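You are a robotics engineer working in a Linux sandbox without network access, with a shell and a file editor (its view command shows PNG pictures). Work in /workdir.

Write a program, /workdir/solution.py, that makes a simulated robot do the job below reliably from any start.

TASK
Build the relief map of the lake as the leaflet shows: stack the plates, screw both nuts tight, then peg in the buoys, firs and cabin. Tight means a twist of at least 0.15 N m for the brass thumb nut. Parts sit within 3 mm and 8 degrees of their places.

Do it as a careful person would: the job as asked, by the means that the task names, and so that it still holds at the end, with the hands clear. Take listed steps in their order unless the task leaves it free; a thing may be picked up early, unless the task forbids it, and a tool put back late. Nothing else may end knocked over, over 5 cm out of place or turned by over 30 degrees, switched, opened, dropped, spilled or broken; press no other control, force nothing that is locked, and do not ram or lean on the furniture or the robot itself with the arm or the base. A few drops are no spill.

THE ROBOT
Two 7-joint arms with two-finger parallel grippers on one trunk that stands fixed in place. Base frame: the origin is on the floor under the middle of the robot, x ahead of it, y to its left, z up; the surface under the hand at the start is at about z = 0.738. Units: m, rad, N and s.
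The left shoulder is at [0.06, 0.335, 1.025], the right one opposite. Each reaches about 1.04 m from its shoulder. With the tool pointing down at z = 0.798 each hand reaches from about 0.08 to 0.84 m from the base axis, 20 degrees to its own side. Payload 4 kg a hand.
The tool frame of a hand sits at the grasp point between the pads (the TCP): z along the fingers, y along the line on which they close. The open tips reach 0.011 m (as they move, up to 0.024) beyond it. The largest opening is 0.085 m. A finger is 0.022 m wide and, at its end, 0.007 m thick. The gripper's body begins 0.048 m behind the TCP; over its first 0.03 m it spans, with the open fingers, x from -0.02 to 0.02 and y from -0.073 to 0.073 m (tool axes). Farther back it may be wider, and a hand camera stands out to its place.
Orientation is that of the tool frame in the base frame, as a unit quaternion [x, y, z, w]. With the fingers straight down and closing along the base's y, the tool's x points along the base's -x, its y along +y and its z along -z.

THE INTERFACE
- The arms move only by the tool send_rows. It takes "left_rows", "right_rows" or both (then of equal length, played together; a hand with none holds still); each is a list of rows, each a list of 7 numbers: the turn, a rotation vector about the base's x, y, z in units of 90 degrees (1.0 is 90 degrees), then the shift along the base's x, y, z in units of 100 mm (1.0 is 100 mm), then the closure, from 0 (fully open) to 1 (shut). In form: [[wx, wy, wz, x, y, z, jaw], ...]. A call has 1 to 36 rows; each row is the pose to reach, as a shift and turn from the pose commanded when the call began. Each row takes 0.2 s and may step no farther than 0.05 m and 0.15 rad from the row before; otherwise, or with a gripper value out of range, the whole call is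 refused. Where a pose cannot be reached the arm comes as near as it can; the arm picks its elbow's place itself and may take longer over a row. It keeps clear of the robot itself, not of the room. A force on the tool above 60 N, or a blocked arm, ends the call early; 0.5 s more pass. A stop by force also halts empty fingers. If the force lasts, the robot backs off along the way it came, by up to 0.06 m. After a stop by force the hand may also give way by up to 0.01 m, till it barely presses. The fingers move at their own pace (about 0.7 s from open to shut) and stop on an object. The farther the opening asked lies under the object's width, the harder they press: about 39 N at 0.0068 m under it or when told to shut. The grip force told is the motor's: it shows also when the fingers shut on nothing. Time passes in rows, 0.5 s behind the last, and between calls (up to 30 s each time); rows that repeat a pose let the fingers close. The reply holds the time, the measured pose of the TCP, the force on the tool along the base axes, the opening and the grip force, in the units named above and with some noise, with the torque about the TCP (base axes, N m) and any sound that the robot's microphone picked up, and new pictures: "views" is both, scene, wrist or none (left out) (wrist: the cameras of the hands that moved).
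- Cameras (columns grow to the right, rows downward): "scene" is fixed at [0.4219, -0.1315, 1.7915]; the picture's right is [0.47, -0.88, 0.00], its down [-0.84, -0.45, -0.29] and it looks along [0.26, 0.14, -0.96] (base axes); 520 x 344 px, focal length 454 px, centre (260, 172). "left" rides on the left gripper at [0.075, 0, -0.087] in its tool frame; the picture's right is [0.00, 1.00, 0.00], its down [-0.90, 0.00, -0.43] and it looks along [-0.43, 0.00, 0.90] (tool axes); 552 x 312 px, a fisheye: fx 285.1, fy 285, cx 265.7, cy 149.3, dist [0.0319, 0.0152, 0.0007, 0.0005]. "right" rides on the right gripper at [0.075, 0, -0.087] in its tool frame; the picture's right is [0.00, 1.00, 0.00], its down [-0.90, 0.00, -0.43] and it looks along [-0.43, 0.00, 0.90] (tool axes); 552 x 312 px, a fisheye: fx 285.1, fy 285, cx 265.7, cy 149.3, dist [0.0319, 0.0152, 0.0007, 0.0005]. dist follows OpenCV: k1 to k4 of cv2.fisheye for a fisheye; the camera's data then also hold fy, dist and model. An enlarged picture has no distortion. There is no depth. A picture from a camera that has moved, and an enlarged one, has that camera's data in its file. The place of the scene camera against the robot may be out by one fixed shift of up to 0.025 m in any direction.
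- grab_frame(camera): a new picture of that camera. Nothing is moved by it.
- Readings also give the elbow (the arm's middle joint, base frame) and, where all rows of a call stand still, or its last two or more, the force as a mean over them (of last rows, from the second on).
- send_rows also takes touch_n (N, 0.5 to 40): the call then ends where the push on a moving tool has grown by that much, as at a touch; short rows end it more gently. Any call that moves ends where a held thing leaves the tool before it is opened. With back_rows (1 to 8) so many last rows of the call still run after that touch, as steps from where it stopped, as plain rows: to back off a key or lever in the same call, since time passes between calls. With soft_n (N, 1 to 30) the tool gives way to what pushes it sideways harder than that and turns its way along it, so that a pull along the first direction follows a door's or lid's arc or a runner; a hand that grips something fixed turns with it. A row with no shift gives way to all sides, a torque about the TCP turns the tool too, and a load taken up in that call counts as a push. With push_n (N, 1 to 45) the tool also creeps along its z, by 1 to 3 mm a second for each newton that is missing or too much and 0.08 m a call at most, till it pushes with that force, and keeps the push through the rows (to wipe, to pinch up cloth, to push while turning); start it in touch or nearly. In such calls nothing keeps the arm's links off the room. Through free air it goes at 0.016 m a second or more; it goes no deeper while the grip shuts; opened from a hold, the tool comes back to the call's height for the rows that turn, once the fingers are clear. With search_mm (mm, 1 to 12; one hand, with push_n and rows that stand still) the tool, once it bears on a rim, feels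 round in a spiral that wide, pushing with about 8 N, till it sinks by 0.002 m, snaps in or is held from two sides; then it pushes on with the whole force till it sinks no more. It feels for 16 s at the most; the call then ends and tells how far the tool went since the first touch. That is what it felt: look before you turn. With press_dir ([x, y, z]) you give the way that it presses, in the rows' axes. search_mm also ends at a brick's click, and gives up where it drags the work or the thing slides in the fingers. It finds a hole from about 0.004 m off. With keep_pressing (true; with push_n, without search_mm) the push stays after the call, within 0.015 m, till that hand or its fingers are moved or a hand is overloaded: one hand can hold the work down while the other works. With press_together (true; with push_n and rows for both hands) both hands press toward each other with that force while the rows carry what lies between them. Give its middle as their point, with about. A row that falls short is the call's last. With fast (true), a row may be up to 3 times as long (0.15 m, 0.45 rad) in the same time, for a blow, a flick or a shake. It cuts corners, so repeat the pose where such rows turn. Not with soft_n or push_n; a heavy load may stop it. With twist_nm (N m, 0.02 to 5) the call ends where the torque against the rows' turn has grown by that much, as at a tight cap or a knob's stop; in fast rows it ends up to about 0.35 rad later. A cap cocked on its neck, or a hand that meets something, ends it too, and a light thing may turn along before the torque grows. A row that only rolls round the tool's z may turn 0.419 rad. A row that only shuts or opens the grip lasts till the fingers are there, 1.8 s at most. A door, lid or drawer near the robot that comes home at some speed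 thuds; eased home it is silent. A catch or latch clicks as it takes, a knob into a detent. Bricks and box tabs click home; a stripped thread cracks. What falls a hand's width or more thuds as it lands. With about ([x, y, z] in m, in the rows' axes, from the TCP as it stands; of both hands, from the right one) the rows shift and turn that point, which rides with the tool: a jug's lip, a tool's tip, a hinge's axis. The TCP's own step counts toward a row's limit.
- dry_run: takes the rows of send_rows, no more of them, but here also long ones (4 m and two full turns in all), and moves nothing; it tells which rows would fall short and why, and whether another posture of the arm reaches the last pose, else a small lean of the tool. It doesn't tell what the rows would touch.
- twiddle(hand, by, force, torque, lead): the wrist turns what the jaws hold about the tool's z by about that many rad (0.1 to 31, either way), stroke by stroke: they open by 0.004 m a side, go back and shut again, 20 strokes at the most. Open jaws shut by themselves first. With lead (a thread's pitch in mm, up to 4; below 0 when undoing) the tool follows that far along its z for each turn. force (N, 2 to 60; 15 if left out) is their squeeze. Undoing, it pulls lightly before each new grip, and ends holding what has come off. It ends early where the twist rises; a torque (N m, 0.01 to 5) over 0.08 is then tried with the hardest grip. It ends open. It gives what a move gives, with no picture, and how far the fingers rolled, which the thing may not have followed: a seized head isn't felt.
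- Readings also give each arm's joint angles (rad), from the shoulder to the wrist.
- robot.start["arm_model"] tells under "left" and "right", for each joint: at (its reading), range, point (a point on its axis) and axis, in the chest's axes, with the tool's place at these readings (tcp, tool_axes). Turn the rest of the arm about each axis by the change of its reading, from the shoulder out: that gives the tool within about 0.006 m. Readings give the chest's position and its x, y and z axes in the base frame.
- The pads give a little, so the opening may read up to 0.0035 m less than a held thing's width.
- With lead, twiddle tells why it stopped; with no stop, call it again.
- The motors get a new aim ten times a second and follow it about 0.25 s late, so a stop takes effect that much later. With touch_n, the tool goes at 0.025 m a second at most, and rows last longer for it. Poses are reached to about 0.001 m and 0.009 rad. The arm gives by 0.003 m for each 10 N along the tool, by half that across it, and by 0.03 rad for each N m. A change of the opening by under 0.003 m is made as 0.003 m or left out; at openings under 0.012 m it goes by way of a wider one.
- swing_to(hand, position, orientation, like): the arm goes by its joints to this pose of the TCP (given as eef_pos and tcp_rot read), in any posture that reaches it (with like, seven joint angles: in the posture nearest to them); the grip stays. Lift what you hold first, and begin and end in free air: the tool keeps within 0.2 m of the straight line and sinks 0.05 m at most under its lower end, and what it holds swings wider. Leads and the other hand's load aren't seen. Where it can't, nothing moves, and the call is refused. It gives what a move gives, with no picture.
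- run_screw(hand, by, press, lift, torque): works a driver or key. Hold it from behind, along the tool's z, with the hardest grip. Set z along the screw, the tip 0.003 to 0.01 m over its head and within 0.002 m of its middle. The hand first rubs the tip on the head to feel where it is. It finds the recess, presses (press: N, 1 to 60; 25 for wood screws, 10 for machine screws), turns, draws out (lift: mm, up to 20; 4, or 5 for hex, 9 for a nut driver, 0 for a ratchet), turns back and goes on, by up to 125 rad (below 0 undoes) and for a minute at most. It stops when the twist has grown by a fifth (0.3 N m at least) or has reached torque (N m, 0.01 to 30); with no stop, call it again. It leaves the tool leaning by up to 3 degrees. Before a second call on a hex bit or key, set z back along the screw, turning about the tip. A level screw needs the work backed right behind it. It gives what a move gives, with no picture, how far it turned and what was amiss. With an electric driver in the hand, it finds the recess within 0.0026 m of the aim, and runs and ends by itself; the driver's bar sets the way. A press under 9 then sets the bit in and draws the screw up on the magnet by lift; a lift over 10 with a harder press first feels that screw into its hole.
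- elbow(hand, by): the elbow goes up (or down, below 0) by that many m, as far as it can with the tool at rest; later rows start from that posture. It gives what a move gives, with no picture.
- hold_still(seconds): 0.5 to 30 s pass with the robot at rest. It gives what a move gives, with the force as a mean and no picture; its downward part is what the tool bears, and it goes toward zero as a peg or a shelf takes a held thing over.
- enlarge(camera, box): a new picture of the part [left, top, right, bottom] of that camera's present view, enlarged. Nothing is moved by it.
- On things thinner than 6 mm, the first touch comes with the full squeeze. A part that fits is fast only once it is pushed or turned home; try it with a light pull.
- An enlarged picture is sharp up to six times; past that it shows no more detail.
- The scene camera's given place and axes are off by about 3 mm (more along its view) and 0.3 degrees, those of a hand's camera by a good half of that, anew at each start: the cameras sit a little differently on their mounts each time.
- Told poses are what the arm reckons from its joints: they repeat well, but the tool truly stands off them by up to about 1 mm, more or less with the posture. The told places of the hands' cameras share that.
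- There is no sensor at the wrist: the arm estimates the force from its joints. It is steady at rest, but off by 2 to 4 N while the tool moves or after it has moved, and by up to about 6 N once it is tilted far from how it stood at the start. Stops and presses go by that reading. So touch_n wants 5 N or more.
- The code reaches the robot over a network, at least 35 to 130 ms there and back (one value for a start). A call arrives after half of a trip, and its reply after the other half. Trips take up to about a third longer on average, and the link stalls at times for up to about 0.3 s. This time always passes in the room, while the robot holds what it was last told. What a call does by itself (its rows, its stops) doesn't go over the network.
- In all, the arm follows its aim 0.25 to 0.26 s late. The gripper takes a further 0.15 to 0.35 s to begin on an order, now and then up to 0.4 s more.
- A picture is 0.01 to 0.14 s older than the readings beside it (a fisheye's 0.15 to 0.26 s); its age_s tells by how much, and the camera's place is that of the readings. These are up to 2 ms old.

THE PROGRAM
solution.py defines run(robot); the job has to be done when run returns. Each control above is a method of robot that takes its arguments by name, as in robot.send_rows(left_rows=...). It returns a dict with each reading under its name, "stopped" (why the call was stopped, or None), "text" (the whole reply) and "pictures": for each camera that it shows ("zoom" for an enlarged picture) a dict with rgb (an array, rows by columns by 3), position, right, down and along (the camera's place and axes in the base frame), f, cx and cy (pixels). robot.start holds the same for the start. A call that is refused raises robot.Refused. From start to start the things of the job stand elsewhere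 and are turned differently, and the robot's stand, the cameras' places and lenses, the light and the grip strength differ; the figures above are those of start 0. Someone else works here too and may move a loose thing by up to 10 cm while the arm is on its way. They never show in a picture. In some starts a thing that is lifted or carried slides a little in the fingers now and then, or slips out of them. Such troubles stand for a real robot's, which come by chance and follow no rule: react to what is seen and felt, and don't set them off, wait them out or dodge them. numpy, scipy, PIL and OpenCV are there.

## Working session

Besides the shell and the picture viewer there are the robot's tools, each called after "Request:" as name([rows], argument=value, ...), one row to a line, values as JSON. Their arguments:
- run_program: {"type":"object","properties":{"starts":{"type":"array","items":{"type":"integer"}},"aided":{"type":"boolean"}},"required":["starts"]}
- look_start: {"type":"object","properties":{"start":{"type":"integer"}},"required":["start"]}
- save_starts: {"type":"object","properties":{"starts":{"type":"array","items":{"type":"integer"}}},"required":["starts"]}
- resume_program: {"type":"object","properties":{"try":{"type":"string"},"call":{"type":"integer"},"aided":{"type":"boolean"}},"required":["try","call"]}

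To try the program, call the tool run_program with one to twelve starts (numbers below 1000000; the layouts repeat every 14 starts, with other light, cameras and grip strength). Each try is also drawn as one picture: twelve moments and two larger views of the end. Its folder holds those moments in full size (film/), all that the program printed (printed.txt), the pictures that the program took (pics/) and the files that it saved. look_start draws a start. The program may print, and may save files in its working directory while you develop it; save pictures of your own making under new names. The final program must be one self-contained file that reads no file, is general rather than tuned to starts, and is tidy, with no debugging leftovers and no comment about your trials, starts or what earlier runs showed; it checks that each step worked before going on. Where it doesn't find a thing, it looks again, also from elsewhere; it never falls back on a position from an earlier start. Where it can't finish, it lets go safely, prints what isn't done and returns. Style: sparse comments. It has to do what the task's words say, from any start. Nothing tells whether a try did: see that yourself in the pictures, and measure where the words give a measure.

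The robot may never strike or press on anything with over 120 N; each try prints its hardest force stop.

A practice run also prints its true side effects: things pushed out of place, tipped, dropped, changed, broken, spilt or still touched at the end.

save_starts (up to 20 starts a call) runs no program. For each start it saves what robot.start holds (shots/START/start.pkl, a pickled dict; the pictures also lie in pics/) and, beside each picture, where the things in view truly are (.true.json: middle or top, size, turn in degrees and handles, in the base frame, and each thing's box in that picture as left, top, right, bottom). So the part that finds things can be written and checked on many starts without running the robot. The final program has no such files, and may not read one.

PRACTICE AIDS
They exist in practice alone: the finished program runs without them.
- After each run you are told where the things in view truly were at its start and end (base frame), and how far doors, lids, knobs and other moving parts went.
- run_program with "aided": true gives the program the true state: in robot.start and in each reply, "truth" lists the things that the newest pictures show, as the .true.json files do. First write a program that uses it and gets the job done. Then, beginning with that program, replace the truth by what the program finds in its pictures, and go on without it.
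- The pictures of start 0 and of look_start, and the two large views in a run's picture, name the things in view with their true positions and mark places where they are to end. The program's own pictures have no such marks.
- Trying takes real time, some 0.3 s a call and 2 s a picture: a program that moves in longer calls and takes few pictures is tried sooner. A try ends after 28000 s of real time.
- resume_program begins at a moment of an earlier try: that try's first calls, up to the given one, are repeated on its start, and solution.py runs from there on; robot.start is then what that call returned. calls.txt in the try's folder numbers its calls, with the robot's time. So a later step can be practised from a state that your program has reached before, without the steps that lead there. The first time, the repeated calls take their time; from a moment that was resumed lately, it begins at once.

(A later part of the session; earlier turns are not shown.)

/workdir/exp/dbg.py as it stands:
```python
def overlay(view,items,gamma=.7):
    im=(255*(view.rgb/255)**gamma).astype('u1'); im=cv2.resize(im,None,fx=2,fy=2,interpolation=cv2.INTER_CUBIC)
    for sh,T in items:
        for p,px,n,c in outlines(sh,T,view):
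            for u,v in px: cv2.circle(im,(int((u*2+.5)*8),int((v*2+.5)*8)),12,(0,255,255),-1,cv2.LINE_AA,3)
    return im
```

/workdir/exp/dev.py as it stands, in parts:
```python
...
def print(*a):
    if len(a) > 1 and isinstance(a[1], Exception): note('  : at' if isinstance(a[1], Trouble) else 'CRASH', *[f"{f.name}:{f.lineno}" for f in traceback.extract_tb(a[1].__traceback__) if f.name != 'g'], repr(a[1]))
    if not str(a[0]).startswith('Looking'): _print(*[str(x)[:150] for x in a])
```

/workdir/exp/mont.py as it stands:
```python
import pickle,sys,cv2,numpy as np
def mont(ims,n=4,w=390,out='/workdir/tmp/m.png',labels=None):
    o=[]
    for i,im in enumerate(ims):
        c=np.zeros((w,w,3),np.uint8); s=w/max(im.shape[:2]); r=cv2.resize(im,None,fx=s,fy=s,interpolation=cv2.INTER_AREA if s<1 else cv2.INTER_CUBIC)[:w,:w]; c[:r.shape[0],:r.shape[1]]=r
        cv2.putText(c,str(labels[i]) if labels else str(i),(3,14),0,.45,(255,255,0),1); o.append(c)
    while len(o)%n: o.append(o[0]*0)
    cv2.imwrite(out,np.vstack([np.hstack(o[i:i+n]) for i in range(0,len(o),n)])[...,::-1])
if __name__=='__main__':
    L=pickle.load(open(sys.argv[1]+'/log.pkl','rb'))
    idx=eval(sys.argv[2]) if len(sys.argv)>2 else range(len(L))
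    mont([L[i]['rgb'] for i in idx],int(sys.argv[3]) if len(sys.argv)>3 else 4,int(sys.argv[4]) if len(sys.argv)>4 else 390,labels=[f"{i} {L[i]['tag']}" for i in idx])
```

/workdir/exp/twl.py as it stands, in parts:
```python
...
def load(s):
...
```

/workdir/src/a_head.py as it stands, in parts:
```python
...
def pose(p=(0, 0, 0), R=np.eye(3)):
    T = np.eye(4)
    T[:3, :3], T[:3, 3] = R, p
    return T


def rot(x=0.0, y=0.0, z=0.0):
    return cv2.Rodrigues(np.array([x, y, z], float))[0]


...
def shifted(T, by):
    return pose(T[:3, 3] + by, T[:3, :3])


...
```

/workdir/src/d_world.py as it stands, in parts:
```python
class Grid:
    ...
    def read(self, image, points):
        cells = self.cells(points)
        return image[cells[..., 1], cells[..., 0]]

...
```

```bash
cd /workdir && cat > exp/sw.py <<'EOF'
exec(open('/workdir/exp/seel.py').read())
import re
S0=pickle.load(open('shots/0/start.pkl','rb')); M=S0['arm_model']
def fk(side,q):
    m=M[side]; T=np.eye(4)
    for at,p,ax,x in zip(m['at'],m['point'],m['axis'],q):
        R=rot(*np.array(ax)*(x-at)); T=T@pose(np.array(p)-R@p,R)
    return shifted(T@pose(m['tcp'],np.array(m['tool_axes']).T),[0,0,1.025])
if __name__=='__main__':
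  print(M['right']['range'])
  for d in sorted(glob.glob('runs/027_start*')+glob.glob('runs/034_start*')+glob.glob('runs/026_start*')):
    txt=open(d+'/notes.txt').read().split('\n'); n=0
    for i,t in enumerate(txt):
        ref='swing_to was refused' in t and 'TROUBLE' in t
        if not (ref or re.search(r'\. [lr] swing_to',t)) or int(t.split()[0][1:])<27: continue
        j=max(j for j in range(i) if re.search(r'  \. [lr] ',txt[j]))
        if 'JOINTS' not in txt[j+1]: continue
        side={'l':'left','r':'right'}[txt[j].split()[2]]; q,dq=map(lambda s:np.array(eval(s)),re.findall(r'\[.*?\]',txt[j+1]))
        P=np.array([fk(side,q-s*dq)[:3,3] for s in np.linspace(0,1,21)]); n+=ref
        after='' if ref else re.findall(r'\[.*?\]',txt[i+1])[1]
        if n<3: print(d[6:8],d[-2:],t.split()[0],'REF' if ref else 'ok ',q[[2,4,5,6]],(q-dq)[4:].round(1),'dev %.2f sink %.2f'%(np.linalg.norm(P-P[0],axis=1).max(),P[0,2]-P[:,2].min()),'' if ref else 'off %.1f'%abs(np.array(eval(after))).max())
EOF
python3 exp/sw.py | sed 's/  */ /g'
```

```text
[[-3.05433, 3.05433], [-2.19911, 2.19911], [-3.05433, 3.05433], [0.03491, 2.53073], [-3.05433, 3.05433], [-2.04204, 2.04204], [-3.05433, 3.05433]]
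26 51 #518 ok [ 1.2 -0.5 1.4 0.8] [0. 1.3 0.3] dev 0.04 sink 0.02 off 0.0
26 55 #725 ok [-1.7 -1.6 -1.3 3.1] [-0.3 0.9 0.6] dev 0.23 sink 0.02 off 0.1
26 61 #1205 ok [ 1. 2.8 -1.4 -2.5] [0. 1.3 0.3] dev 0.37 sink 0.01 off 0.0
26 62 #221 ok [ 1.8 1.7 -1.8 -3.1] [ 0. 1.2 -0.6] dev 0.32 sink 0.05 off 0.0
26 63 #1200 ok [-1.4 -2.5 -1.5 2.8] [0. 1.3 0.3] dev 0.38 sink 0.00 off 0.0
27 65 #299 ok [-1.4 -2.5 -1.5 2.8] [0. 1.3 0.3] dev 0.38 sink 0.00 off 0.0
27 66 #327 ok [ 1.2 -0.5 1.4 0.8] [0. 1.3 0.3] dev 0.04 sink 0.02 off 0.0
27 66 #608 ok [-1.8 -1.5 -1.2 3.1] [-0.5 0.7 0.9] dev 0.16 sink 0.02 off 0.0
27 66 #1035 ok [-1.4 -2.5 -1.5 2.8] [0. 1.3 0.3] dev 0.38 sink 0.00 off 0.0
27 67 #442 ok [-1.8 -1.5 -1.4 3.1] [-0.2 0.9 0.5] dev 0.26 sink 0.01 off 0.0
27 67 #933 ok [ 1.1 2.7 -1.4 -2.4] [0. 1.3 0.3] dev 0.36 sink 0.02 off 0.0
27 67 #1176 REF [ 1.6 2.4 -1.6 -2.1] [0. 1.3 0.3] dev 0.37 sink 0.02 
27 67 #1189 ok [ 1.6 2.5 -1.6 -2.1] [0. 1.2 0.3] dev 0.37 sink 0.01 off 0.0
27 69 #630 ok [-1.8 -1.6 -1.3 3.1] [-0.3 1. 0.6] dev 0.25 sink 0.03 off 0.0
27 71 #880 ok [-1.4 -2.4 -1.5 2.8] [0. 1.3 0.3] dev 0.37 sink 0.00 off 0.0
27 72 #274 ok [-1.4 -2.5 -1.5 2.8] [0. 1.3 0.3] dev 0.38 sink 0.00 off 0.0
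34 75 #505 ok [-1.4 0.7 1.5 -0.3] [0. 1.3 0.3] dev 0.04 sink 0.03 off 0.0
34 75 #642 ok [-1.7 -2.2 -1.7 2.6] [0. 1.3 0.3] dev 0.38 sink 0.00 off 0.0
34 76 #248 ok [ 1.9 1.6 -2. -3.1] [ 0. 1.2 -0.6] dev 0.40 sink 0.01 off 0.0
34 76 #392 ok [-1.5 0.7 1.6 -0.4] [0. 1.3 0.3] dev 0.05 sink 0.05 off 0.0
34 76 #1173 REF [ 1.6 1.7 -1.2 -3.1] [ 0.3 0.8 -0.6] dev 0.20 sink 0.01 
34 76 #1177 REF [ 1.6 1.6 -1.7 -0.9] [-1. 0.5 1.9] dev 0.33 sink 0.07 
34 77 #421 ok [ 1.3 -0.5 1.4 0.8] [0. 1.3 0.3] dev 0.04 sink 0.03 off 0.0
34 77 #994 ok [-1.4 -2.5 -1.5 2.8] [0. 1.3 0.3] dev 0.38 sink 0.00 off 0.0
34 77 #1201 REF [ 0.9 2.8 -1.3 -2.5] [0. 1.3 0.3] dev 0.35 sink 0.00 
34 77 #1224 ok [ 1.4 2.6 -1.5 -2.3] [0. 1.3 0.3] dev 0.37 sink 0.01 off 0.0
34 78 #1357 ok [ 1.6 -0.8 1.6 1.1] [0. 1.3 0.3] dev 0.09 sink 0.06 off 0.0
34 80 #510 ok [-1.3 0.6 1.5 -0.3] [0. 1.3 0.3] dev 0.04 sink 0.03 off 0.0
34 80 #1160 REF [ 1.3 2.6 -1.5 -2.3] [0. 1.2 0.3] dev 0.37 sink 0.03 
34 80 #1183 ok [ 1.4 2.6 -1.5 -2.3] [0. 1.3 0.3] dev 0.37 sink 0.01 off 0.0
34 80 #1308 ok [ 1. 2.8 -1.4 -2.5] [0. 1.2 0.3] dev 0.37 sink 0.01 off 0.0
34 81 #489 ok [-1.5 0.7 1.5 -0.4] [0. 1.3 0.3] dev 0.05 sink 0.05 off 0.0
34 81 #1175 ok [ 1.1 -3. 0.9 1.9] [-0.5 -1.2 -0.1] dev 0.33 sink 0.14 off 0.0
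34 81 #1468 REF [-2. -1.7 -1.5 3.1] [-0.7 0.7 1.7] dev 0.18 sink 0.03 
34 81 #1472 REF [-1.6 -1.5 -1.7 1.3] [ 0.6 0.7 -1.4] dev 0.34 sink 0.03 
34 83 #411 ok [-1.4 -2.4 -1.5 2.8] [0. 1.3 0.3] dev 0.37 sink 0.00 off 0.0
34 83 #490 ok [ 1.5 1.9 -2. -3.1] [-0.9 0.9 -0.5] dev 0.39 sink 0.11 off 0.0
```

```bash
cd /workdir && ls && wc -l src/* && cat src/e_arm.py
```

```text
build.py
exp
n.sh
pics
runs
shots
solution.py
src
src_run26
src_run27
start0
t.sh
tmp
   112 src/a_head.py
   155 src/b_kit.py
   232 src/c_vision.py
   428 src/d_world.py
   203 src/e_arm.py
   386 src/f_plan.py
   578 src/g_job.py
  2094 total
UPPER_ARM, FOREARM, HAND_LENGTH = 0.4208, 0.3143, 0.3095


def heading_of(T):
    return np.arctan2(T[..., 0, 1], -T[..., 1, 1])


def wrist_of(T):
    return T[..., :3, 3] - HAND_LENGTH * T[..., :3, 2]


def eased(steps):
    """Shares of a way that is so many full steps long, with a soft start and end."""
    rising = np.arange(1, int(steps) + 5)
    pace = np.minimum(np.minimum(rising, rising[::-1]), 4)
    return np.cumsum(pace) / pace.sum()


def line(start, goal, step=0.04):
    shift, turn = apart(start, goal)
    return [between(start, goal, share) for share in eased(max(shift / step, turn / 0.13))]


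class Arm:
    def __init__(self, robot, side, readings):
        self.robot, self.side, self.readings = robot, side, readings
        self.sign = 1 if side == "left" else -1
        self.shoulder = np.array([0.06, 0.335 * self.sign, 1.025])
        self.lens = robot.start["pictures"][side]
        self.told_mount = self.mount = inverse(self.pose) @ camera_pose(self.lens)
        self.balance = np.zeros(3)
        self.aim, self.jaw = self.pose, 0.0
        self.load = None
        self.whim = 0.0

    @property
    def pose(self):
        turn = Rotation.from_quat(self.readings[self.side + "_tcp_rot"])
        return pose(self.readings[self.side + "_eef_pos"], turn.as_matrix())

    @property
    def opening(self):
        return self.readings[self.side + "_gripper_width"]

    @property
    def squeeze(self):
        return self.readings[self.side + "_grasp_force"]

    @property
    def joints(self):
        return np.array(self.readings[self.side + "_joint angles"])

    def call(self, control, **arguments):
        try:
            reply = getattr(self.robot, control)(**arguments)
        except self.robot.Refused as refusal:
            raise Trouble(f"{control} was refused: {refusal}") from refusal
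        self.readings.update(reply)
        return reply

    def postures(self, poses):
        """Joint angles, with the elbow up, for an array of tool poses."""
        x, y, z = (wrist_of(poses) - self.shoulder).T
        span = np.sqrt(x * x + y * y + z * z)
        swing = np.arctan2(y, x)
        bend = np.arccos(np.clip((span ** 2 - UPPER_ARM ** 2 - FOREARM ** 2) / (2 * UPPER_ARM * FOREARM), -1, 1))
        dip = np.arccos(z / span) - np.arctan2(FOREARM * np.sin(bend), UPPER_ARM + FOREARM * np.cos(bend))
        ahead, left, up = poses[:, :3, :3].transpose(1, 2, 0)
        out, side = np.cos(swing) * ahead + np.sin(swing) * left, np.cos(swing) * left - np.sin(swing) * ahead
        pitch = dip + bend
        under, along = np.cos(pitch) * out - np.sin(pitch) * up, np.sin(pitch) * out + np.cos(pitch) * up
        way = np.where(under[2] < 0, -1, 1)
        twist = np.arctan2(way * side[2], way * under[2])
        roll = np.arctan2(-way * along[1], way * along[0])
        flex = way * np.arccos(np.clip(along[2], -1, 1))
        return np.c_[-self.sign * swing, dip, 0 * dip, bend, self.sign * twist, flex, self.sign * roll]

    def strain(self, poses):
        """How awkward each tool pose is; infinite where it is out of reach. A whim favours some other heading."""
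        swing, _, _, bend, twist, flex, roll = self.postures(poses).T
        within = ((bend > 0.36) & (bend < 2.42) & (abs(flex) < 1.93) & (abs(roll) < 2.7) & (abs(swing) < 1.1)
                  & (self.sign * wrist_of(poses)[:, 1] > -0.2) & (self.sign * poses[:, 1, 3] > -0.22))
        straight_wrist = np.maximum(0.35 - abs(flex), 0) * (1 + 2 * abs(twist))
        rolled = 0.08 * roll ** 2 + self.whim * (1 + np.cos(2 * roll + 40 * self.whim))
        return np.where(within, 2 * np.maximum(0.75 - bend, 0) + rolled + straight_wrist, np.inf)

    def drawn_in(self, T):
        """The pose, moved towards the shoulder as far as it lies beyond the arm's length."""
        way = wrist_of(T) - self.shoulder
        return shifted(T, way * [1, 1, 0] * min(np.sqrt(0.725 ** 2 - way[2] ** 2) / np.hypot(*way[:2]) - 1, 0))

    def follow(self, path, **options):
        """Sends the poses as rows; gives why the move was stopped, or None."""
        while path:
            rows = []
            for T in path[:36]:
                turn = rotvec(T[:3, :3] @ self.aim[:3, :3].T)
                rows.append([*turn / (np.pi / 2), *(T[:3, 3] - self.aim[:3, 3]) * 10, self.jaw])
                if np.linalg.norm(turn) > 2.9:
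                    break
            stopped = self.call("send_rows", **{self.side + "_rows": np.array(rows).tolist()}, **options)["stopped"]
            if stopped:
                self.aim = self.pose
                return stopped
            self.aim, path = path[len(rows) - 1], path[len(rows):]
        return None

    def glide(self, path, **options):
        """A move through free air, which has to end at its last pose."""
        stopped = self.follow(path + path[-1:] * 3, **options)
        if stopped or not close_to(self.pose, self.aim, 3 * MM, 1.5 * DEG):
            raise Trouble(f"the {self.side} hand did not arrive: {stopped or 'out of reach'}")
        # The readings scatter round the commanded pose.
        self.aim = between(self.aim, self.pose, 0.2)

    def move(self, goal, step=0.04, **options):
        self.glide(line(self.aim, goal, step), **options)

    def press(self, goal, step, force):
        """A slow move that may end at a touch; gives how far above the goal it ended."""
        self.follow(line(self.aim, goal, step) + [goal], touch_n=force)
        return self.pose[2, 3] - goal[2, 3]

    def lift(self, height):
        """Goes up as far as the arm allows."""
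        goal = self.drawn_in(shifted(self.aim, height * UP))
        stopped = self.follow(line(self.aim, goal, 0.02) + [goal])
        if stopped:
            raise Trouble(f"the {self.side} arm was stopped: {stopped}")

    def roll(self, angle, torque):
        """Rolls what is between the open fingers clockwise; tells whether it withstood the torque."""
        stopped = self.call("twiddle", hand=self.side, by=angle, force=60, torque=torque)["stopped"]
        self.aim = self.pose
        return "torque asked" in (stopped or "")

    def swing(self, goal):
        stopped = self.call("swing_to", hand=self.side, position=goal[:3, 3].tolist(),
                            orientation=Rotation.from_matrix(goal[:3, :3]).as_quat().tolist(),
                            like=self.postures(goal[None])[0].tolist())["stopped"]
        self.aim = self.pose
        if stopped:
            raise Trouble(f"the {self.side} arm was stopped: {stopped}")

    def set_opening(self, opening, wait=True):
        self.jaw = max(1 - opening / FULL_OPENING, 0.0)
        if wait:
            self.follow([self.aim] * 2)

    def route(self, goal):
        """Poses that lead over to the goal, turning the way that the wrist allows."""
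        ends = np.array([self.aim, goal])
        points = np.c_[wrist_of(ends)[:, :2], ends[:, 2, 3]]
        swings = np.arctan2(points[:, 1] - self.shoulder[1], points[:, 0] - self.shoulder[0])
        headings = swings + wrap(heading_of(ends) - swings)
        leans = [rot(z=-heading) @ T[:3, :3] for heading, T in zip(headings, ends)]
        lean, turn, shift = rotvec(leans[1] @ leans[0].T), headings[1] - headings[0], points[1] - points[0]
        angle = np.hypot(np.linalg.norm(lean), turn)
        sweep = HAND_LENGTH * (np.linalg.norm(lean) + abs(turn) * np.linalg.norm(ends[:, :2, 2], axis=1).max())
        path = []
        for share in eased(max((np.linalg.norm(shift) + sweep) / 0.04, angle / 0.12)):
            R = rot(z=headings[0] + share * turn) @ rot(*lean * share) @ leans[0]
            path.append(pose(points[0] + share * shift + HAND_LENGTH * R[:, 2] * [1, 1, 0], R))
        return path

    def picture(self, left, right, row):
        """An enlarged square picture; its sides and middle row are given as tangents."""
        lens = self.lens
        matrix = np.array([[lens["f"], 0, lens["cx"]], [0, lens["fy"], lens["cy"]], [0, 0, 1]])
        ends = cv2.fisheye.distortPoints(np.array([[[left, row], [right, row]]]), matrix, np.array(lens["dist"]))[0]
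        height, width = lens["rgb"].shape[:2]
        middle = np.clip(ends[:, 1].mean(), 5, height - 5)
        frame = [np.clip(ends[0, 0], 0, width - 40), middle - 4, np.clip(ends[1, 0], 40, width), middle + 4]
        return self.call("enlarge", camera=self.side, box=[float(edge) for edge in frame])["pictures"]["zoom"]

    def view(self, picture):
        tool = camera_pose(picture) @ inverse(self.told_mount)
        hand = [apply(tool, box(*sides) * MM) for sides in finger_boxes(self.opening) + BODY_BOXES[:1]]
        return View(picture, tool, self.mount, self.balance, hand)

    def look(self, point, radius):
        x, y, depth = apply(inverse(self.pose @ self.mount), point)
        depth = max(depth, 0.08)
        left, right = np.clip([(x - radius) / depth, (x + radius) / depth], -1, 1)
        return self.view(self.picture(left, right, np.clip(y / depth, -0.6, 0.6)))

    def calibrate(self):
        """Takes the white balance from the table, and the camera's true place from the open fingers."""
        picture = self.picture(-0.65, 0.65, 0.3)
        self.balance = white_balance(self.view(picture))
        tool = camera_pose(picture) @ inverse(self.told_mount)
        shape = Shape([(points, DARK + ("patch",)) for points in pads(FULL_OPENING)])
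        hand = [apply(tool, box(*sides) * MM) for sides in finger_boxes(FULL_OPENING)[2:] + BODY_BOXES[:1]]
        fits = []
        for depth in (-6 * MM, 0, 6 * MM):
            mount = self.told_mount @ pose(depth * UP)
            for reach in (5 * MM, 4 * MM, 1.5 * MM):
                seen, quality = fit(shape, tool, [View(picture, tool, mount, self.balance, hand)], reach,
                                    [4 * MM] * 3 + [0.05 * DEG] * 3)
                mount = inverse(seen) @ tool @ mount
            fits.append((quality, mount))
        quality, self.mount = max(fits, key=lambda result: result[0])
        return quality
```

```bash
cd /workdir && sed -n 1,420p src/g_job.py
```

```text
LAST_TURN = 5.5
PROOFS = 5
FIRM_GRIP = 33


def words(kind):
    return kind + (" plate" if kind in PLATES else " buoy" if kind in BUOYS else "")


def hole_target(board, kind, holes):
    """A part in one of these holes, or near enough to drop the rest of the way."""
    top = THICKNESS[board.kind]
    options = [(T, short ** 2 / 2) for hole in holes for short in ((0,) if board.kind == "rack" else (0, 1, 2.2))
               for T in twins(kind, pose((hole[0] * MM, hole[1] * MM, top - PIN + short * MM)))]
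    return Target(board, *map(np.array, zip(*options)), entry=top)


class Job:
    def __init__(self, robot):
        readings = dict(robot.start)
        self.robot = robot
        self.arms = [Arm(robot, side, readings) for side in ("left", "right")]
        self.world = World(table=0.738)
        self.calibrated = set()
        self.setbacks, self.wound = Counter(), Counter()
        self.random = np.random.default_rng(0)

    def planner(self, thing=None, ignored=()):
        return Planner(self.world, self.arms, thing, ignored)

    # Moving and looking

    def rise(self, arm, path):
        safe = self.planner(arm.load and arm.load.thing).safe_height(arm, [arm.aim] + path)
        if arm.aim[2, 3] < safe - 5 * MM:
            arm.lift(safe - arm.aim[2, 3])
        return safe

    def travel(self, arm, goal, above=0.0):
        """Rises, and crosses over to stand at least so far above the goal."""
        safe = self.rise(arm, arm.route(goal))
        goal = arm.drawn_in(shifted(goal, max(safe - goal[2, 3], above) * UP))
        try:
            arm.glide(arm.route(goal))
        except Trouble:
            if arm.readings["stopped"]:
                raise
            arm.lift(0.1)
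            arm.swing(arm.aim)
            arm.move(goal)

    def park(self, arm):
        rest = pose((0.47, 0.46 * arm.sign, 1.03), tool_axes(0))
        if not close_to(arm.aim, rest, 0.01, 3 * DEG):
            self.travel(arm, rest)
            if abs(arm.joints - arm.postures(rest[None])).max() > 1.2:
                arm.swing(rest)

    def engage(self, arm):
        for other in self.arms:
            if other is not arm:
                self.park(other)

    def sweep(self, arm, side):
        """Pictures of one half of the table."""
        pictures = []
        arm.set_opening(FULL_OPENING, wait=False)
        for ahead, lean in ((0.56, 10), (0.75, 20), (0.45, -5)):
            station = pose((ahead, side * arm.sign, 1.07), tool_axes(0, lean * DEG))
            if arm in self.calibrated:
                self.travel(arm, station)
            else:
                arm.swing(station)
                arm.move(station)
                arm.calibrate()
                self.calibrated.add(arm)
            pictures += [arm.picture(-0.88, 0.06, -0.3), arm.picture(-0.06, 0.88, -0.3)]
        views = [arm.view(picture) for picture in pictures]
        self.park(arm)
        return views

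    def survey(self):
        """Finds everything, from further viewpoints if need be; gives what stays unseen."""
        views = []
        for side in (0.27, 0.14, 0.5):
            for arm in sorted(self.arms, key=lambda arm: arm.sign * arm.pose[1, 3]):
                views += self.sweep(arm, side)
            lost = self.world.update(views)
            if not lost:
                break
        return lost

    def look_twice(self, arm, tool, point, radius):
        """Views from either side, above a tool pose."""
        views = []
        for side in (0.03, -0.03):
            self.travel(arm, shifted(tool, side * tool[:3, 1] * [1, 1, 0]), 0.05)
            views.append(arm.look(point, radius))
        return views

    def inspect(self, arm, tool, thing):
        self.engage(arm)
        arm.set_opening(FULL_OPENING, wait=False)
        if thing.kind in PLATES:
            self.world.refine_board(thing, self.look_twice(arm, tool, thing.centre, 0.13))
        else:
            self.world.refine_part(thing, self.look_twice(arm, tool, thing.centre, 0.05))
        above = np.vstack(thing.bulk)[:, 2].min() - self.world.table
        if abs(above) < 3.5 * MM:
            self.world.table += above / 2

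    # Choosing

    def rack_holes(self, thing):
        rack = self.world.boards.get("rack")
        if rack is None or thing.kind not in PEGS:
            return []
        heights = cv2.dilate(self.world.heights(without=[thing]), disc(15))
        return [hole for hole in RACK_HOLES
                if self.world.grid.read(heights, apply(rack.pose, np.r_[hole, 0] * MM)) < rack.pose[2, 3] + 0.018]

    def table_poses(self, thing, rest, count):
        turns = [rot(z=degrees * DEG) @ rest for degrees in range(0, 360, 15)]
        return self.random.permutation(self.planner(thing).free_poses(turns))[:count]

    def parkings(self, part):
        """Anywhere that a part stands upright and out of the way; a peg stands safest in the rack."""
        holes = self.rack_holes(part)
        table = Target(None, self.table_poses(part, np.eye(3), 400), 2.0 * bool(holes))
        return [hole_target(self.world.boards["rack"], part.kind, holes), table] if holes else [table]

    def stations(self, thing):
        """Places where a thing can be put down to be gripped anew; what stands on its head goes on its side."""
        holes = self.rack_holes(thing) if thing.upright else []
        rest = np.eye(3) if thing.upright else rot(y=90 * DEG) if tilt_of(thing.pose) > 165 * DEG else thing.pose[:3, :3]
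        poses = self.table_poses(thing, rest, 200)
        return ([hole_target(self.world.boards["rack"], thing.kind, [hole]) for hole in holes]
                + [Target(None, twins(thing.kind, T), 2.0 * bool(holes)) for T in poses])

    def plan(self, thing, targets, ignored=()):
        planner = self.planner(thing, ignored)
        plan = planner.transfer(targets)
        if plan is None or plan.cost > 3.5:
            return planner.detour(targets, self.stations(thing), plan.cost - 0.3 if plan else np.inf) or plan
        return plan

    def make_room(self, thing, targets, waiting):
        """Gives a plan, after clearing away the parts that would spoil it."""
        plan = self.plan(thing, targets)
        if plan is None or plan.cost > 3:
            others = [part for part in self.world.loose if part not in (thing, *waiting)]
            ideal = self.plan(thing, targets, others)
            if ideal and (plan is None or (ideal.cost < plan.cost - 1.2 and not self.failures % 2)):
                for part in self.planner(thing).blockers(ideal, others):
                    self.clear_away(part, (thing, *waiting))
                plan = self.plan(thing, targets)
        return plan

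    # Taking and putting

    def take(self, thing, plan):
        arm, grip, tool = plan.arm, plan.grip, plan.source
        self.engage(arm)
        arm.set_opening(grip.width + SLACK, wait=False)
        self.travel(arm, tool, 0.04)
        arm.move(tool, 0.005, touch_n=12)
        view = arm.look(thing.centre, SHAPES[thing.kind].radius + 0.012)
        seen, quality = self.fit_near_hand(thing.kind, thing.pose, view, 0.05 * DEG)
        if quality < 0.4 or not close_to(seen, thing.pose, 3 * MM, 6 * DEG):
            raise Trouble(f"the {words(thing.kind)} has moved")
        if thing.kind not in PLATES:
            sideways = tool[:3, 1] * ((apply(seen, SHAPES[thing.kind].centre) - tool[:3, 3]) @ tool[:3, 1])
            if np.linalg.norm(sideways) > 0.5 * MM:
                arm.move(shifted(tool, sideways))
        hold = inverse(arm.pose) @ seen @ inverse(thing.pose) @ tool @ grip.hold
        arm.set_opening(0)
        if abs(arm.opening - grip.width) > 4.5 * MM:
            raise Trouble(f"the fingers missed the {words(thing.kind)}")
        if thing.kind not in PLATES:
            hold[1, 3] = 0
        arm.load = Grip(hold, arm.opening, thing=thing)

    @staticmethod
    def fit_near_hand(kind, guess, view, swivel, doubt=1):
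        """One view tells little about a small part's distance, so that is kept."""
        if kind in PLATES:
            return fit(SHAPES[kind], guess, [view], 5 * MM * doubt, np.repeat([3 * MM, 3 * DEG], 3) * doubt)
        ray, across = apply(guess, SHAPES[kind].centre) - view.eye, view.tool[:3, 1]
        ray /= np.linalg.norm(ray)
        spread = [2 * MM * doubt, MM, 0.05 * MM, 0.3 * DEG, swivel * doubt, 0.3 * DEG]
        return fit(SHAPES[kind], guess, [view], 3 * MM * doubt, spread, np.c_[np.cross(across, ray), across, ray])

    def check_hold(self, arm):
        """Sees how the load sits in the fingers; tells whether it has stayed as it was."""
        load, thing = arm.load, arm.load.thing
        thing.pose = arm.pose @ load.hold
        view = arm.look(thing.centre, SHAPES[thing.kind].radius + 0.012).behind(self.world.rings(thing.kind))
        swivel, quality = (0.1 if thing.kind == "nut" else 2) * DEG, 0
        for doubt in (1, 3):
            if quality < 0.8:
                seen, agreeing = self.fit_near_hand(thing.kind, view.tool @ load.hold, view, swivel, doubt)
                if agreeing > quality + 0.15:
                    thing.pose, quality = seen, agreeing
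        if quality < 0.35 or arm.opening < load.width - 4 * MM:
            raise Trouble(f"the {words(thing.kind)} has slipped")
        before, load.hold = load.hold, inverse(view.tool) @ thing.pose
        return close_to(before, load.hold, *((1.2 * MM, DEG) if thing.kind in PLATES else (1.5 * MM, 4 * DEG)))

    def size_up(self, thing, choose):
        """Chooses a way to get at a thing, takes a close look, and chooses again."""
        choice = choose(self.planner(thing))
        if choice:
            arm, tool, _ = choice
            self.inspect(arm, shifted(tool, (thing.centre - apply(tool, tip_depth(0) * UP)) * [1, 1, 0]), thing)
            choice = choose(Planner(self.world, [arm], thing))
        if not choice:
            raise Trouble(f"there is no way to get at the {words(thing.kind)}")
        return choice

    def shove(self, thing):
        arm, tool, way = self.size_up(thing, Planner.haul if thing.kind in PLATES else Planner.nudge)
        arm.set_opening(0, wait=False)
        self.travel(arm, tool, 0.04)
        arm.move(tool, 0.005, touch_n=12)
        arm.move(shifted(tool, way), 0.005, touch_n=15)
        arm.move(shifted(tool, way - 3 * MM * way / np.linalg.norm(way)))
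        self.rise(arm, [])

    def scoop(self, part):
        """Feels its way down either side of a sunken part, and lifts it out."""
        arm, tool, opening = self.size_up(part, Planner.scoop)
        arm.set_opening(opening, wait=False)
        self.travel(arm, tool, 0.04)
        for gap in (GRIP_BANDS[part.kind][2][0] * MM + MM, 0):
            arm.press(shifted(tool, -2 * MM * UP), 2 * MM, 6)
            arm.set_opening(gap)
        if arm.opening < 3 * MM:
            raise Trouble(f"the fingers missed the {words(part.kind)}")
        hold = inverse(arm.pose) @ part.pose
        hold[1, 3] -= apply(hold, SHAPES[part.kind].centre)[1]
        arm.load = Grip(hold, arm.opening, thing=part)
        self.lay_down(arm, self.planner(part).refuge(arm), 0.01)
        self.release(arm)

    def dislodge(self, thing):
        """Gets a thing that offers no good grip to a better place."""
        planner = self.planner(thing)
        if thing.kind not in PLATES and planner.scoop() and (self.failures % 3 < 2 or not planner.nudge()):
            self.scoop(thing)
        else:
            self.shove(thing)

    def fetch(self, thing, targets, waiting=()):
        """Takes a thing up so that it can go to one of the targets, by way of other places if need be."""
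        for _ in range(4):
            plan = self.make_room(thing, targets, waiting)
            if plan is None:
                self.dislodge(thing)
                break
            if thing.kind in PLATES and plan.target.board:
                self.measure_seat(plan)
            self.inspect(plan.arm, plan.source, thing)
            plan = Planner(self.world, [plan.arm], thing).transfer([plan.target], limit=plan.cost + 1.5)
            if plan is None:
                continue
            self.take(thing, plan)
            if plan.target in targets:
                return plan
            self.put(plan)
        raise Trouble(f"there was no good grip on the {words(thing.kind)}")

    def measure_seat(self, plan):
        arm, load, goal = plan.arm, plan.arm.load, plan.goal
        self.engage(arm)
        if not load:
            arm.set_opening(FULL_OPENING, wait=False)
        views = self.look_twice(arm, goal @ inverse((load or plan.grip).hold), goal[:3, 3], 0.12)
        self.world.refine_board(plan.target.board, views, load.bulk if load else [])

    def bring(self, plan):
        """Carries the load over its place and takes a close look at both; a plate hides its place."""
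        arm, load = plan.arm, plan.arm.load
        if plan.target.board and load.thing.kind not in PLATES:
            self.measure_seat(plan)
        else:
            self.travel(arm, plan.goal @ inverse(load.hold))
        if not self.check_hold(arm):
            plan.choice = self.planner(load.thing).placing(arm, plan.target)
            if plan.choice is None:
                raise Trouble(f"the {words(load.thing.kind)} has slid too far")

    def hover(self, arm, place):
        """Brings the load to a pose and sees that it is there."""
        if arm.aim[2, 3] > (place @ inverse(arm.load.hold))[2, 3] + 8 * MM:
            self.travel(arm, place @ inverse(arm.load.hold), 0.01)
        for _ in range(3):
            arm.move(place @ inverse(arm.load.hold), 0.005, touch_n=12)
            if self.check_hold(arm):
                break

    def enter(self, plan, depth):
        """Lowers the load about so far into its seat, feeling round the place seen; gives the seated tool pose."""
        arm, target, load = plan.arm, plan.target, plan.arm.load
        rim = target.entry - target.poses[plan.choice, 2, 3]
        for offset in ((0, 0), (0, 0), (-1.3, 0), (1.3, 0), (0, 1.2), (0, -1.2), (-2.6, 0), (2.6, 0)):
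            goal = shifted(plan.goal, rot(z=heading_of(plan.goal @ inverse(load.hold)))[:, :2] @ offset * MM)
            self.hover(arm, shifted(goal, (rim + 4 * MM) * UP))
            high, low = arm.aim, shifted(goal, max(rim - depth, 0) * UP)
            if load.thing.kind in PLATES:
                entered = self.thread(arm, low)
            else:
                short = arm.press(low @ inverse(load.hold), 1.2 * MM, 10)
                entered = short < (4 if target.turning else 1.5) * MM and self.check_hold(arm)
            if entered:
                return goal @ inverse(load.hold)
            arm.move(high)
            self.check_hold(arm)
        raise Trouble(f"the {words(load.thing.kind)} does not go in")

    def thread(self, arm, low):
        """Lowers a plate down both posts, easing it over the step where stud meets post; tells whether it got there."""
        load, holes = arm.load, at_height(POSTS, 0) * MM
        for reach in (0.8 * MM, 1.1 * MM, 1.4 * MM, None):
            arm.press(low @ inverse(load.hold), 1.2 * MM, 9)
            self.check_hold(arm)
            short = np.max((apply(load.thing.pose, holes) - apply(low, holes))[:, 2])
            if reach is None or not 2.5 * MM < short < 8.5 * MM:
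                return short <= 2.5 * MM
            level = shifted(low, short * UP) @ inverse(load.hold)
            arm.follow(line(arm.aim, level))
            arm.follow([shifted(turned(level, rot(z=6 * reach * np.sin(7 * phase)), low[:3, 3]),
                                rot(z=phase) @ [reach * np.sin(5 * phase), 0, -0.7 * MM * phase])
                        for phase in np.linspace(0, np.pi, 36)], touch_n=14)

    def lay_down(self, arm, tool, doubt):
        self.travel(arm, tool)
        arm.move(shifted(tool, doubt * UP), 0.005, touch_n=12)
        arm.press(shifted(tool, -MM * UP), MM, 6)

    def release(self, arm):
        load = arm.load
        load.thing.pose = arm.pose @ load.hold
        arm.set_opening(load.width + RELEASE)
        arm.load = None
        arm.move(shifted(arm.aim, 0.05 * UP), 0.012)

    def put(self, plan):
        """A peg is pressed home before it is let go, as it may bounce out of its hole."""
        arm, target, thing = plan.arm, plan.target, plan.arm.load.thing
        self.bring(plan)
        if not target.board:
            self.lay_down(arm, plan.goal @ inverse(arm.load.hold), 4 * MM)
            return self.release(arm)
        tool = self.enter(plan, (12 if thing.kind in PLATES else 5.5) * MM)
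        rest = (target.poses[0] - target.poses[plan.choice])[2, 3] * UP
        if thing.kind in PLATES:
            arm.press(tool, 3 * MM, 12)
        else:
            arm.press(shifted(tool, rest - MM * UP), MM, 7)
        self.release(arm)
        thing.pose = shifted(plan.goal, rest)

    # The steps

    def clear_away(self, part, waiting=()):
        self.put(self.fetch(part, self.parkings(part), waiting))

    def in_the_way(self, plate):
        """The loose parts that lie on a plate or the base, or stand by them."""
        grid = self.world.grid
        image = np.zeros(grid.shape, np.float32)
        for solid in plate.bulk + self.world.boards["base"].bulk:
            grid.cover(image, solid)
        under, near = cv2.erode(image, disc(2)), cv2.dilate(image, disc(5))
        return [part for part in self.world.loose if grid.read(near if part.upright else under, np.vstack(part.bulk)).any()]

    def stack(self, name):
        world, base, plate = self.world, self.world.boards.get("base"), self.world.boards.get(name)
        if base is None or plate is None:
            raise Trouble(f"the base or the {words(name)} is not to be seen")
        for part in self.in_the_way(plate):
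            self.clear_away(part)
        if apart(plate.pose, base.pose)[0] < 0.18 and plate.pose[2, 3] > world.table + 4 * MM:
            self.put(self.fetch(plate, [Target(None, self.table_poses(plate, np.eye(3), 400))]))
        target = Target(base, inverse(base.pose) @ world.next_seat[None], entry=POST_TOP)
        plan = self.fetch(plate, [target])
        self.put(plan)
        self.inspect(plan.arm, shifted(plan.arm.aim, -0.05 * UP), plate)
        if not close_to(plate.pose, world.next_seat, 4 * MM, 2.5 * DEG):
            raise Trouble(f"the {words(plate.kind)} does not lie flat on the stack")
        world.add_to_stack(plate)

    def handiest(self, kind, target):
        def cost(part):
            if part in on_stack:
                return apart(part.pose, target.in_world()[0])[0] - 1
            plan = self.planner(part).transfer([target])
            return plan.cost if plan else 100 + self.random.random()

        on_stack = self.in_the_way(self.world.top)
        parts = [part for part in self.world.loose if part.kind == kind]
        if not parts:
            raise Trouble(f"no {words(kind)} is to be seen")
        part = min(parts, key=cost)
        if not part.upright:
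            self.clear_away(part)
        return part

    def look_at_seat(self, arm, tool, part):
        """Measures the stack, and a part that should be on it; tells whether the part is there."""
        self.engage(arm)
        arm.set_opening(FULL_OPENING, wait=False)
        views = self.look_twice(arm, tool, part.centre, 0.07)
        self.world.refine_board(self.world.top, views)
        return self.world.refine_seated(part, views)

    def peg(self, place):
        kind, plate, hole = place
        target = hole_target(self.world.boards[plate], kind, [hole])
        part = self.handiest(kind, target)
```

```bash
cd /workdir && sed -n 420,580p src/g_job.py; cat exp/sw.py; cat build.py
```

```text
        part = self.handiest(kind, target)
        if not target.holds(part, 4 * MM):
            plan = self.fetch(part, [target])
            self.put(plan)
            if not self.look_at_seat(plan.arm, shifted(plan.arm.aim, -0.05 * UP), part) or not target.holds(part):
                raise Trouble(f"the {words(kind)} does not sit in its hole")
        self.world.fix(place, part)

    def start_nut(self, post, target):
        nut = self.handiest("nut", target)
        plan = self.fetch(nut, [target])
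        arm = plan.arm
        self.bring(plan)
        self.enter(plan, 3 * MM)
        stroke = self.planner(nut).stroke(arm, arm.aim, plan.goal[:3, 3], back=False)
        arm.follow(stroke, twist_nm=0.35)
        self.wound[post] = apart(stroke[0], arm.aim)[1]
        self.release(arm)
        self.world.fix(post, nut)

    def thread_left(self, post):
        """About how far the nut has yet to be turned."""
        return max(2 * np.pi * THREAD / PITCH - self.wound[post], 0)

    def find_nut(self, plan, post):
        """Looks at a nut on its post; gives the point on the plate under it."""
        nut = self.world.fitted[post]
        nut.pose = expected = shifted(plan.goal, self.thread_left(post) * PITCH / (2 * np.pi) * UP)
        seen = self.look_at_seat(plan.arm, plan.goal @ inverse(plan.grip.hold), nut)
        if not seen or np.linalg.norm((nut.pose - plan.goal)[:2, 3]) > 3 * MM:
            nut.pose = expected
            raise Trouble("the nut is not to be seen on its post")
        return np.r_[nut.pose[:2, 3], plan.goal[2, 3]]

    def reach_nut(self, arm, tool):
        arm.set_opening(NUT + SLACK, wait=False)
        self.travel(arm, tool, 0.04)
        arm.move(tool, 0.005, touch_n=12)

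    @staticmethod
    def turn_nut(arm, stroke, pace=1, **options):
        """One stroke with the hardest grip, and back with open fingers; gives the angle and the grip's force."""
        arm.set_opening(0)
        if abs(arm.opening - NUT) > 3 * MM:
            raise Trouble("the fingers missed the nut")
        arm.follow(stroke[::pace], **options)
        angle, squeeze = apart(stroke[0], arm.aim)[1], arm.squeeze
        arm.set_opening(NUT + SLACK)
        arm.glide(stroke[nearest(stroke, arm.aim)::-1])
        return angle, squeeze

    def run_down(self, plan, post):
        """Winds the nut down in long strokes, up to its last turn."""
        arm, foot = plan.arm, self.find_nut(plan, post)
        tool = pose(foot, plan.goal[:3, :3]) @ inverse(plan.grip.hold)
        stroke = self.planner(self.world.fitted[post]).stroke(arm, tool, foot)
        self.reach_nut(arm, stroke[0])
        for _ in range(50):
            if self.thread_left(post) > LAST_TURN:
                self.wound[post] += self.turn_nut(arm, stroke, twist_nm=0.35)[0]
        arm.lift(0.03)

    def flick(self, arm, nut, tool, foot):
        """Fingers that slip early pass on more twist in a quick stroke than in a slow one."""
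        stroke = self.planner(nut).stroke(arm, tool, foot)
        stroke = stroke[max(nearest(stroke, tool) - 3, 0):][:7]
        arm.move(stroke[0])
        for _ in range(5):
            self.turn_nut(arm, stroke, pace=3, fast=True)

    def tighten(self, plan, post):
        """Short rolls, lest the stack turn along, until the nut withstands the twist; tells whether it does."""
        arm, nut, foot = plan.arm, self.world.fitted[post], self.find_nut(plan, post)
        tool = self.planner(nut).rolling_grip(arm, heading_of(plan.goal @ inverse(plan.grip.hold)), foot)
        self.reach_nut(arm, tool)
        proofs = 0
        for _ in range(35):
            _, squeeze = self.turn_nut(arm, [turned(tool, rot(z=-0.04 * step), foot) for step in range(6)], twist_nm=0.25)
            arm.move(tool @ pose(R=rot(z=-0.25)))
            proofs += arm.roll(0.5, max(TIGHT, 0.005 * squeeze))
            arm.move(tool)
            if proofs == PROOFS:
                break
        if squeeze < FIRM_GRIP:
            self.flick(arm, nut, tool, foot)
        arm.lift(0.03)
        self.wound[post] += LAST_TURN
        return proofs == PROOFS

    def screw(self, post):
        target = Target(self.world.boards["base"], twins("nut", pose(np.r_[post, 44] * MM)), entry=POST_TOP, turning=True)
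        if post not in self.world.fitted:
            self.start_nut(post, target)
        plan = self.planner(self.world.fitted[post]).transfer([target])
        if plan is None:
            raise Trouble("there is no way to turn the nut")
        if self.thread_left(post) > LAST_TURN:
            self.run_down(plan, post)
        tight = self.tighten(plan, post)
        self.find_nut(plan, post)
        if not (tight and target.holds(self.world.fitted[post])):
            raise Trouble("the nut is not tight")
        self.world.tight.add(post)

    # The whole job

    def steps_left(self):
        world = self.world
        return ([(f"stacking the {name} plate", self.stack, name) for name in PLATES if name not in world.stack]
                + [("tightening a nut", self.screw, post) for post in POSTS if post not in world.tight]
                + [(f"pegging a {words(place[0])} into the {place[1]} plate", self.peg, place)
                   for place in PLACES if place not in world.fitted])

    @property
    def failures(self):
        """How often the present step has gone wrong."""
        return self.setbacks[len(self.steps_left())]

    def recover(self):
        """Empties both hands and takes them clear."""
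        for arm in self.arms:
            if arm.load and arm.opening > arm.load.width - 4 * MM:
                self.lay_down(arm, self.planner(arm.load.thing).refuge(arm), 0.02 if self.failures < 3 else 0.06)
                self.release(arm)
            arm.load = None
            arm.set_opening(arm.opening + RELEASE)
            self.rise(arm, [])

    def give_up(self):
        """Lowers whatever is still held until it rests, and lets go of it."""
        for arm in self.arms:
            with suppress(Trouble):
                if arm.load:
                    arm.press(shifted(arm.aim, (self.world.table - arm.aim[2, 3]) * UP), 2 * MM, 7)
                    self.release(arm)

    def run(self):
        for _ in range(45):
            try:
                self.recover()
                self.survey()
                if not self.steps_left() or self.failures > 8:
                    break
                for _, step, what in self.steps_left():
                    for arm in self.arms:
                        arm.whim = self.random.uniform(0, 0.7) if self.failures > 1 else 0.0
                    step(what)
            except Exception as trouble:
                print("Looking again, as", trouble)
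                self.setbacks[len(self.steps_left())] += 1
                if self.failures > 11:
                    break
        self.give_up()


def run(robot):
    job = Job(robot)
    job.run()
    print("Not done: " + ", ".join(text for text, _, _ in job.steps_left()) if job.steps_left() else "The map is built.")
exec(open('/workdir/exp/seel.py').read())
import re
S0=pickle.load(open('shots/0/start.pkl','rb')); M=S0['arm_model']
def fk(side,q):
    m=M[side]; T=np.eye(4)
    for at,p,ax,x in zip(m['at'],m['point'],m['axis'],q):
        R=rot(*np.array(ax)*(x-at)); T=T@pose(np.array(p)-R@p,R)
    return shifted(T@pose(m['tcp'],np.array(m['tool_axes']).T),[0,0,1.025])
if __name__=='__main__':
  print(M['right']['range'])
  for d in sorted(glob.glob('runs/027_start*')+glob.glob('runs/034_start*')+glob.glob('runs/026_start*')):
    txt=open(d+'/notes.txt').read().split('\n'); n=0
    for i,t in enumerate(txt):
        ref='swing_to was refused' in t and 'TROUBLE' in t
        if not (ref or re.search(r'\. [lr] swing_to',t)) or int(t.split()[0][1:])<27: continue
        j=max(j for j in range(i) if re.search(r'  \. [lr] ',txt[j]))
        if 'JOINTS' not in txt[j+1]: continue
        side={'l':'left','r':'right'}[txt[j].split()[2]]; q,dq=map(lambda s:np.array(eval(s)),re.findall(r'\[.*?\]',txt[j+1]))
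        P=np.array([fk(side,q-s*dq)[:3,3] for s in np.linspace(0,1,21)]); n+=ref
        after='' if ref else re.findall(r'\[.*?\]',txt[i+1])[1]
        if n<3: print(d[6:8],d[-2:],t.split()[0],'REF' if ref else 'ok ',q[[2,4,5,6]],(q-dq)[4:].round(1),'dev %.2f sink %.2f'%(np.linalg.norm(P-P[0],axis=1).max(),P[0,2]-P[:,2].min()),'' if ref else 'off %.1f'%abs(np.array(eval(after))).max())
"""python3 build.py final | dev [extra.py] | resume RUN/START STATE [extra.py defining go(job)]"""
import sys,os,pickle,base64
parts=[open(f'src/{n}').read() for n in sorted(os.listdir('src')) if n.endswith('.py')]
if sys.argv[1]!='final': parts.append(open('exp/dev.py').read())
if sys.argv[1]=='dev': parts+=[open(p).read() for p in sys.argv[2:]]
if sys.argv[1]=='resume':
    r,s=sys.argv[2].split('/'); c,blob=pickle.load(open('runs/%03d_start%s/log.pkl'%(int(r),s),'rb'))['states'][int(sys.argv[3])]
    print('try %03d_start%s'%(int(r),s),'call',c)
    parts.append(open(sys.argv[4]).read() if len(sys.argv)>4 else 'def go(job): job.run()')
    parts.append(f'''@logged
def run(robot):
    st=robot.hold_still(seconds=.5); st['pictures']={{h:robot.grab_frame(camera=h)['pictures'][h] for h in ('left','right')}}
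    robot.start.update(st); LOG['calls']={c}+3
    job=Job(robot); restore(job,__import__('base64').b64decode({base64.b64encode(blob)!r})); go(job)''')
open('solution.py','w').write('\n\n\n'.join(p.strip('\n') for p in parts)+'\n')
compile(open('solution.py').read(),'solution.py','exec')
```

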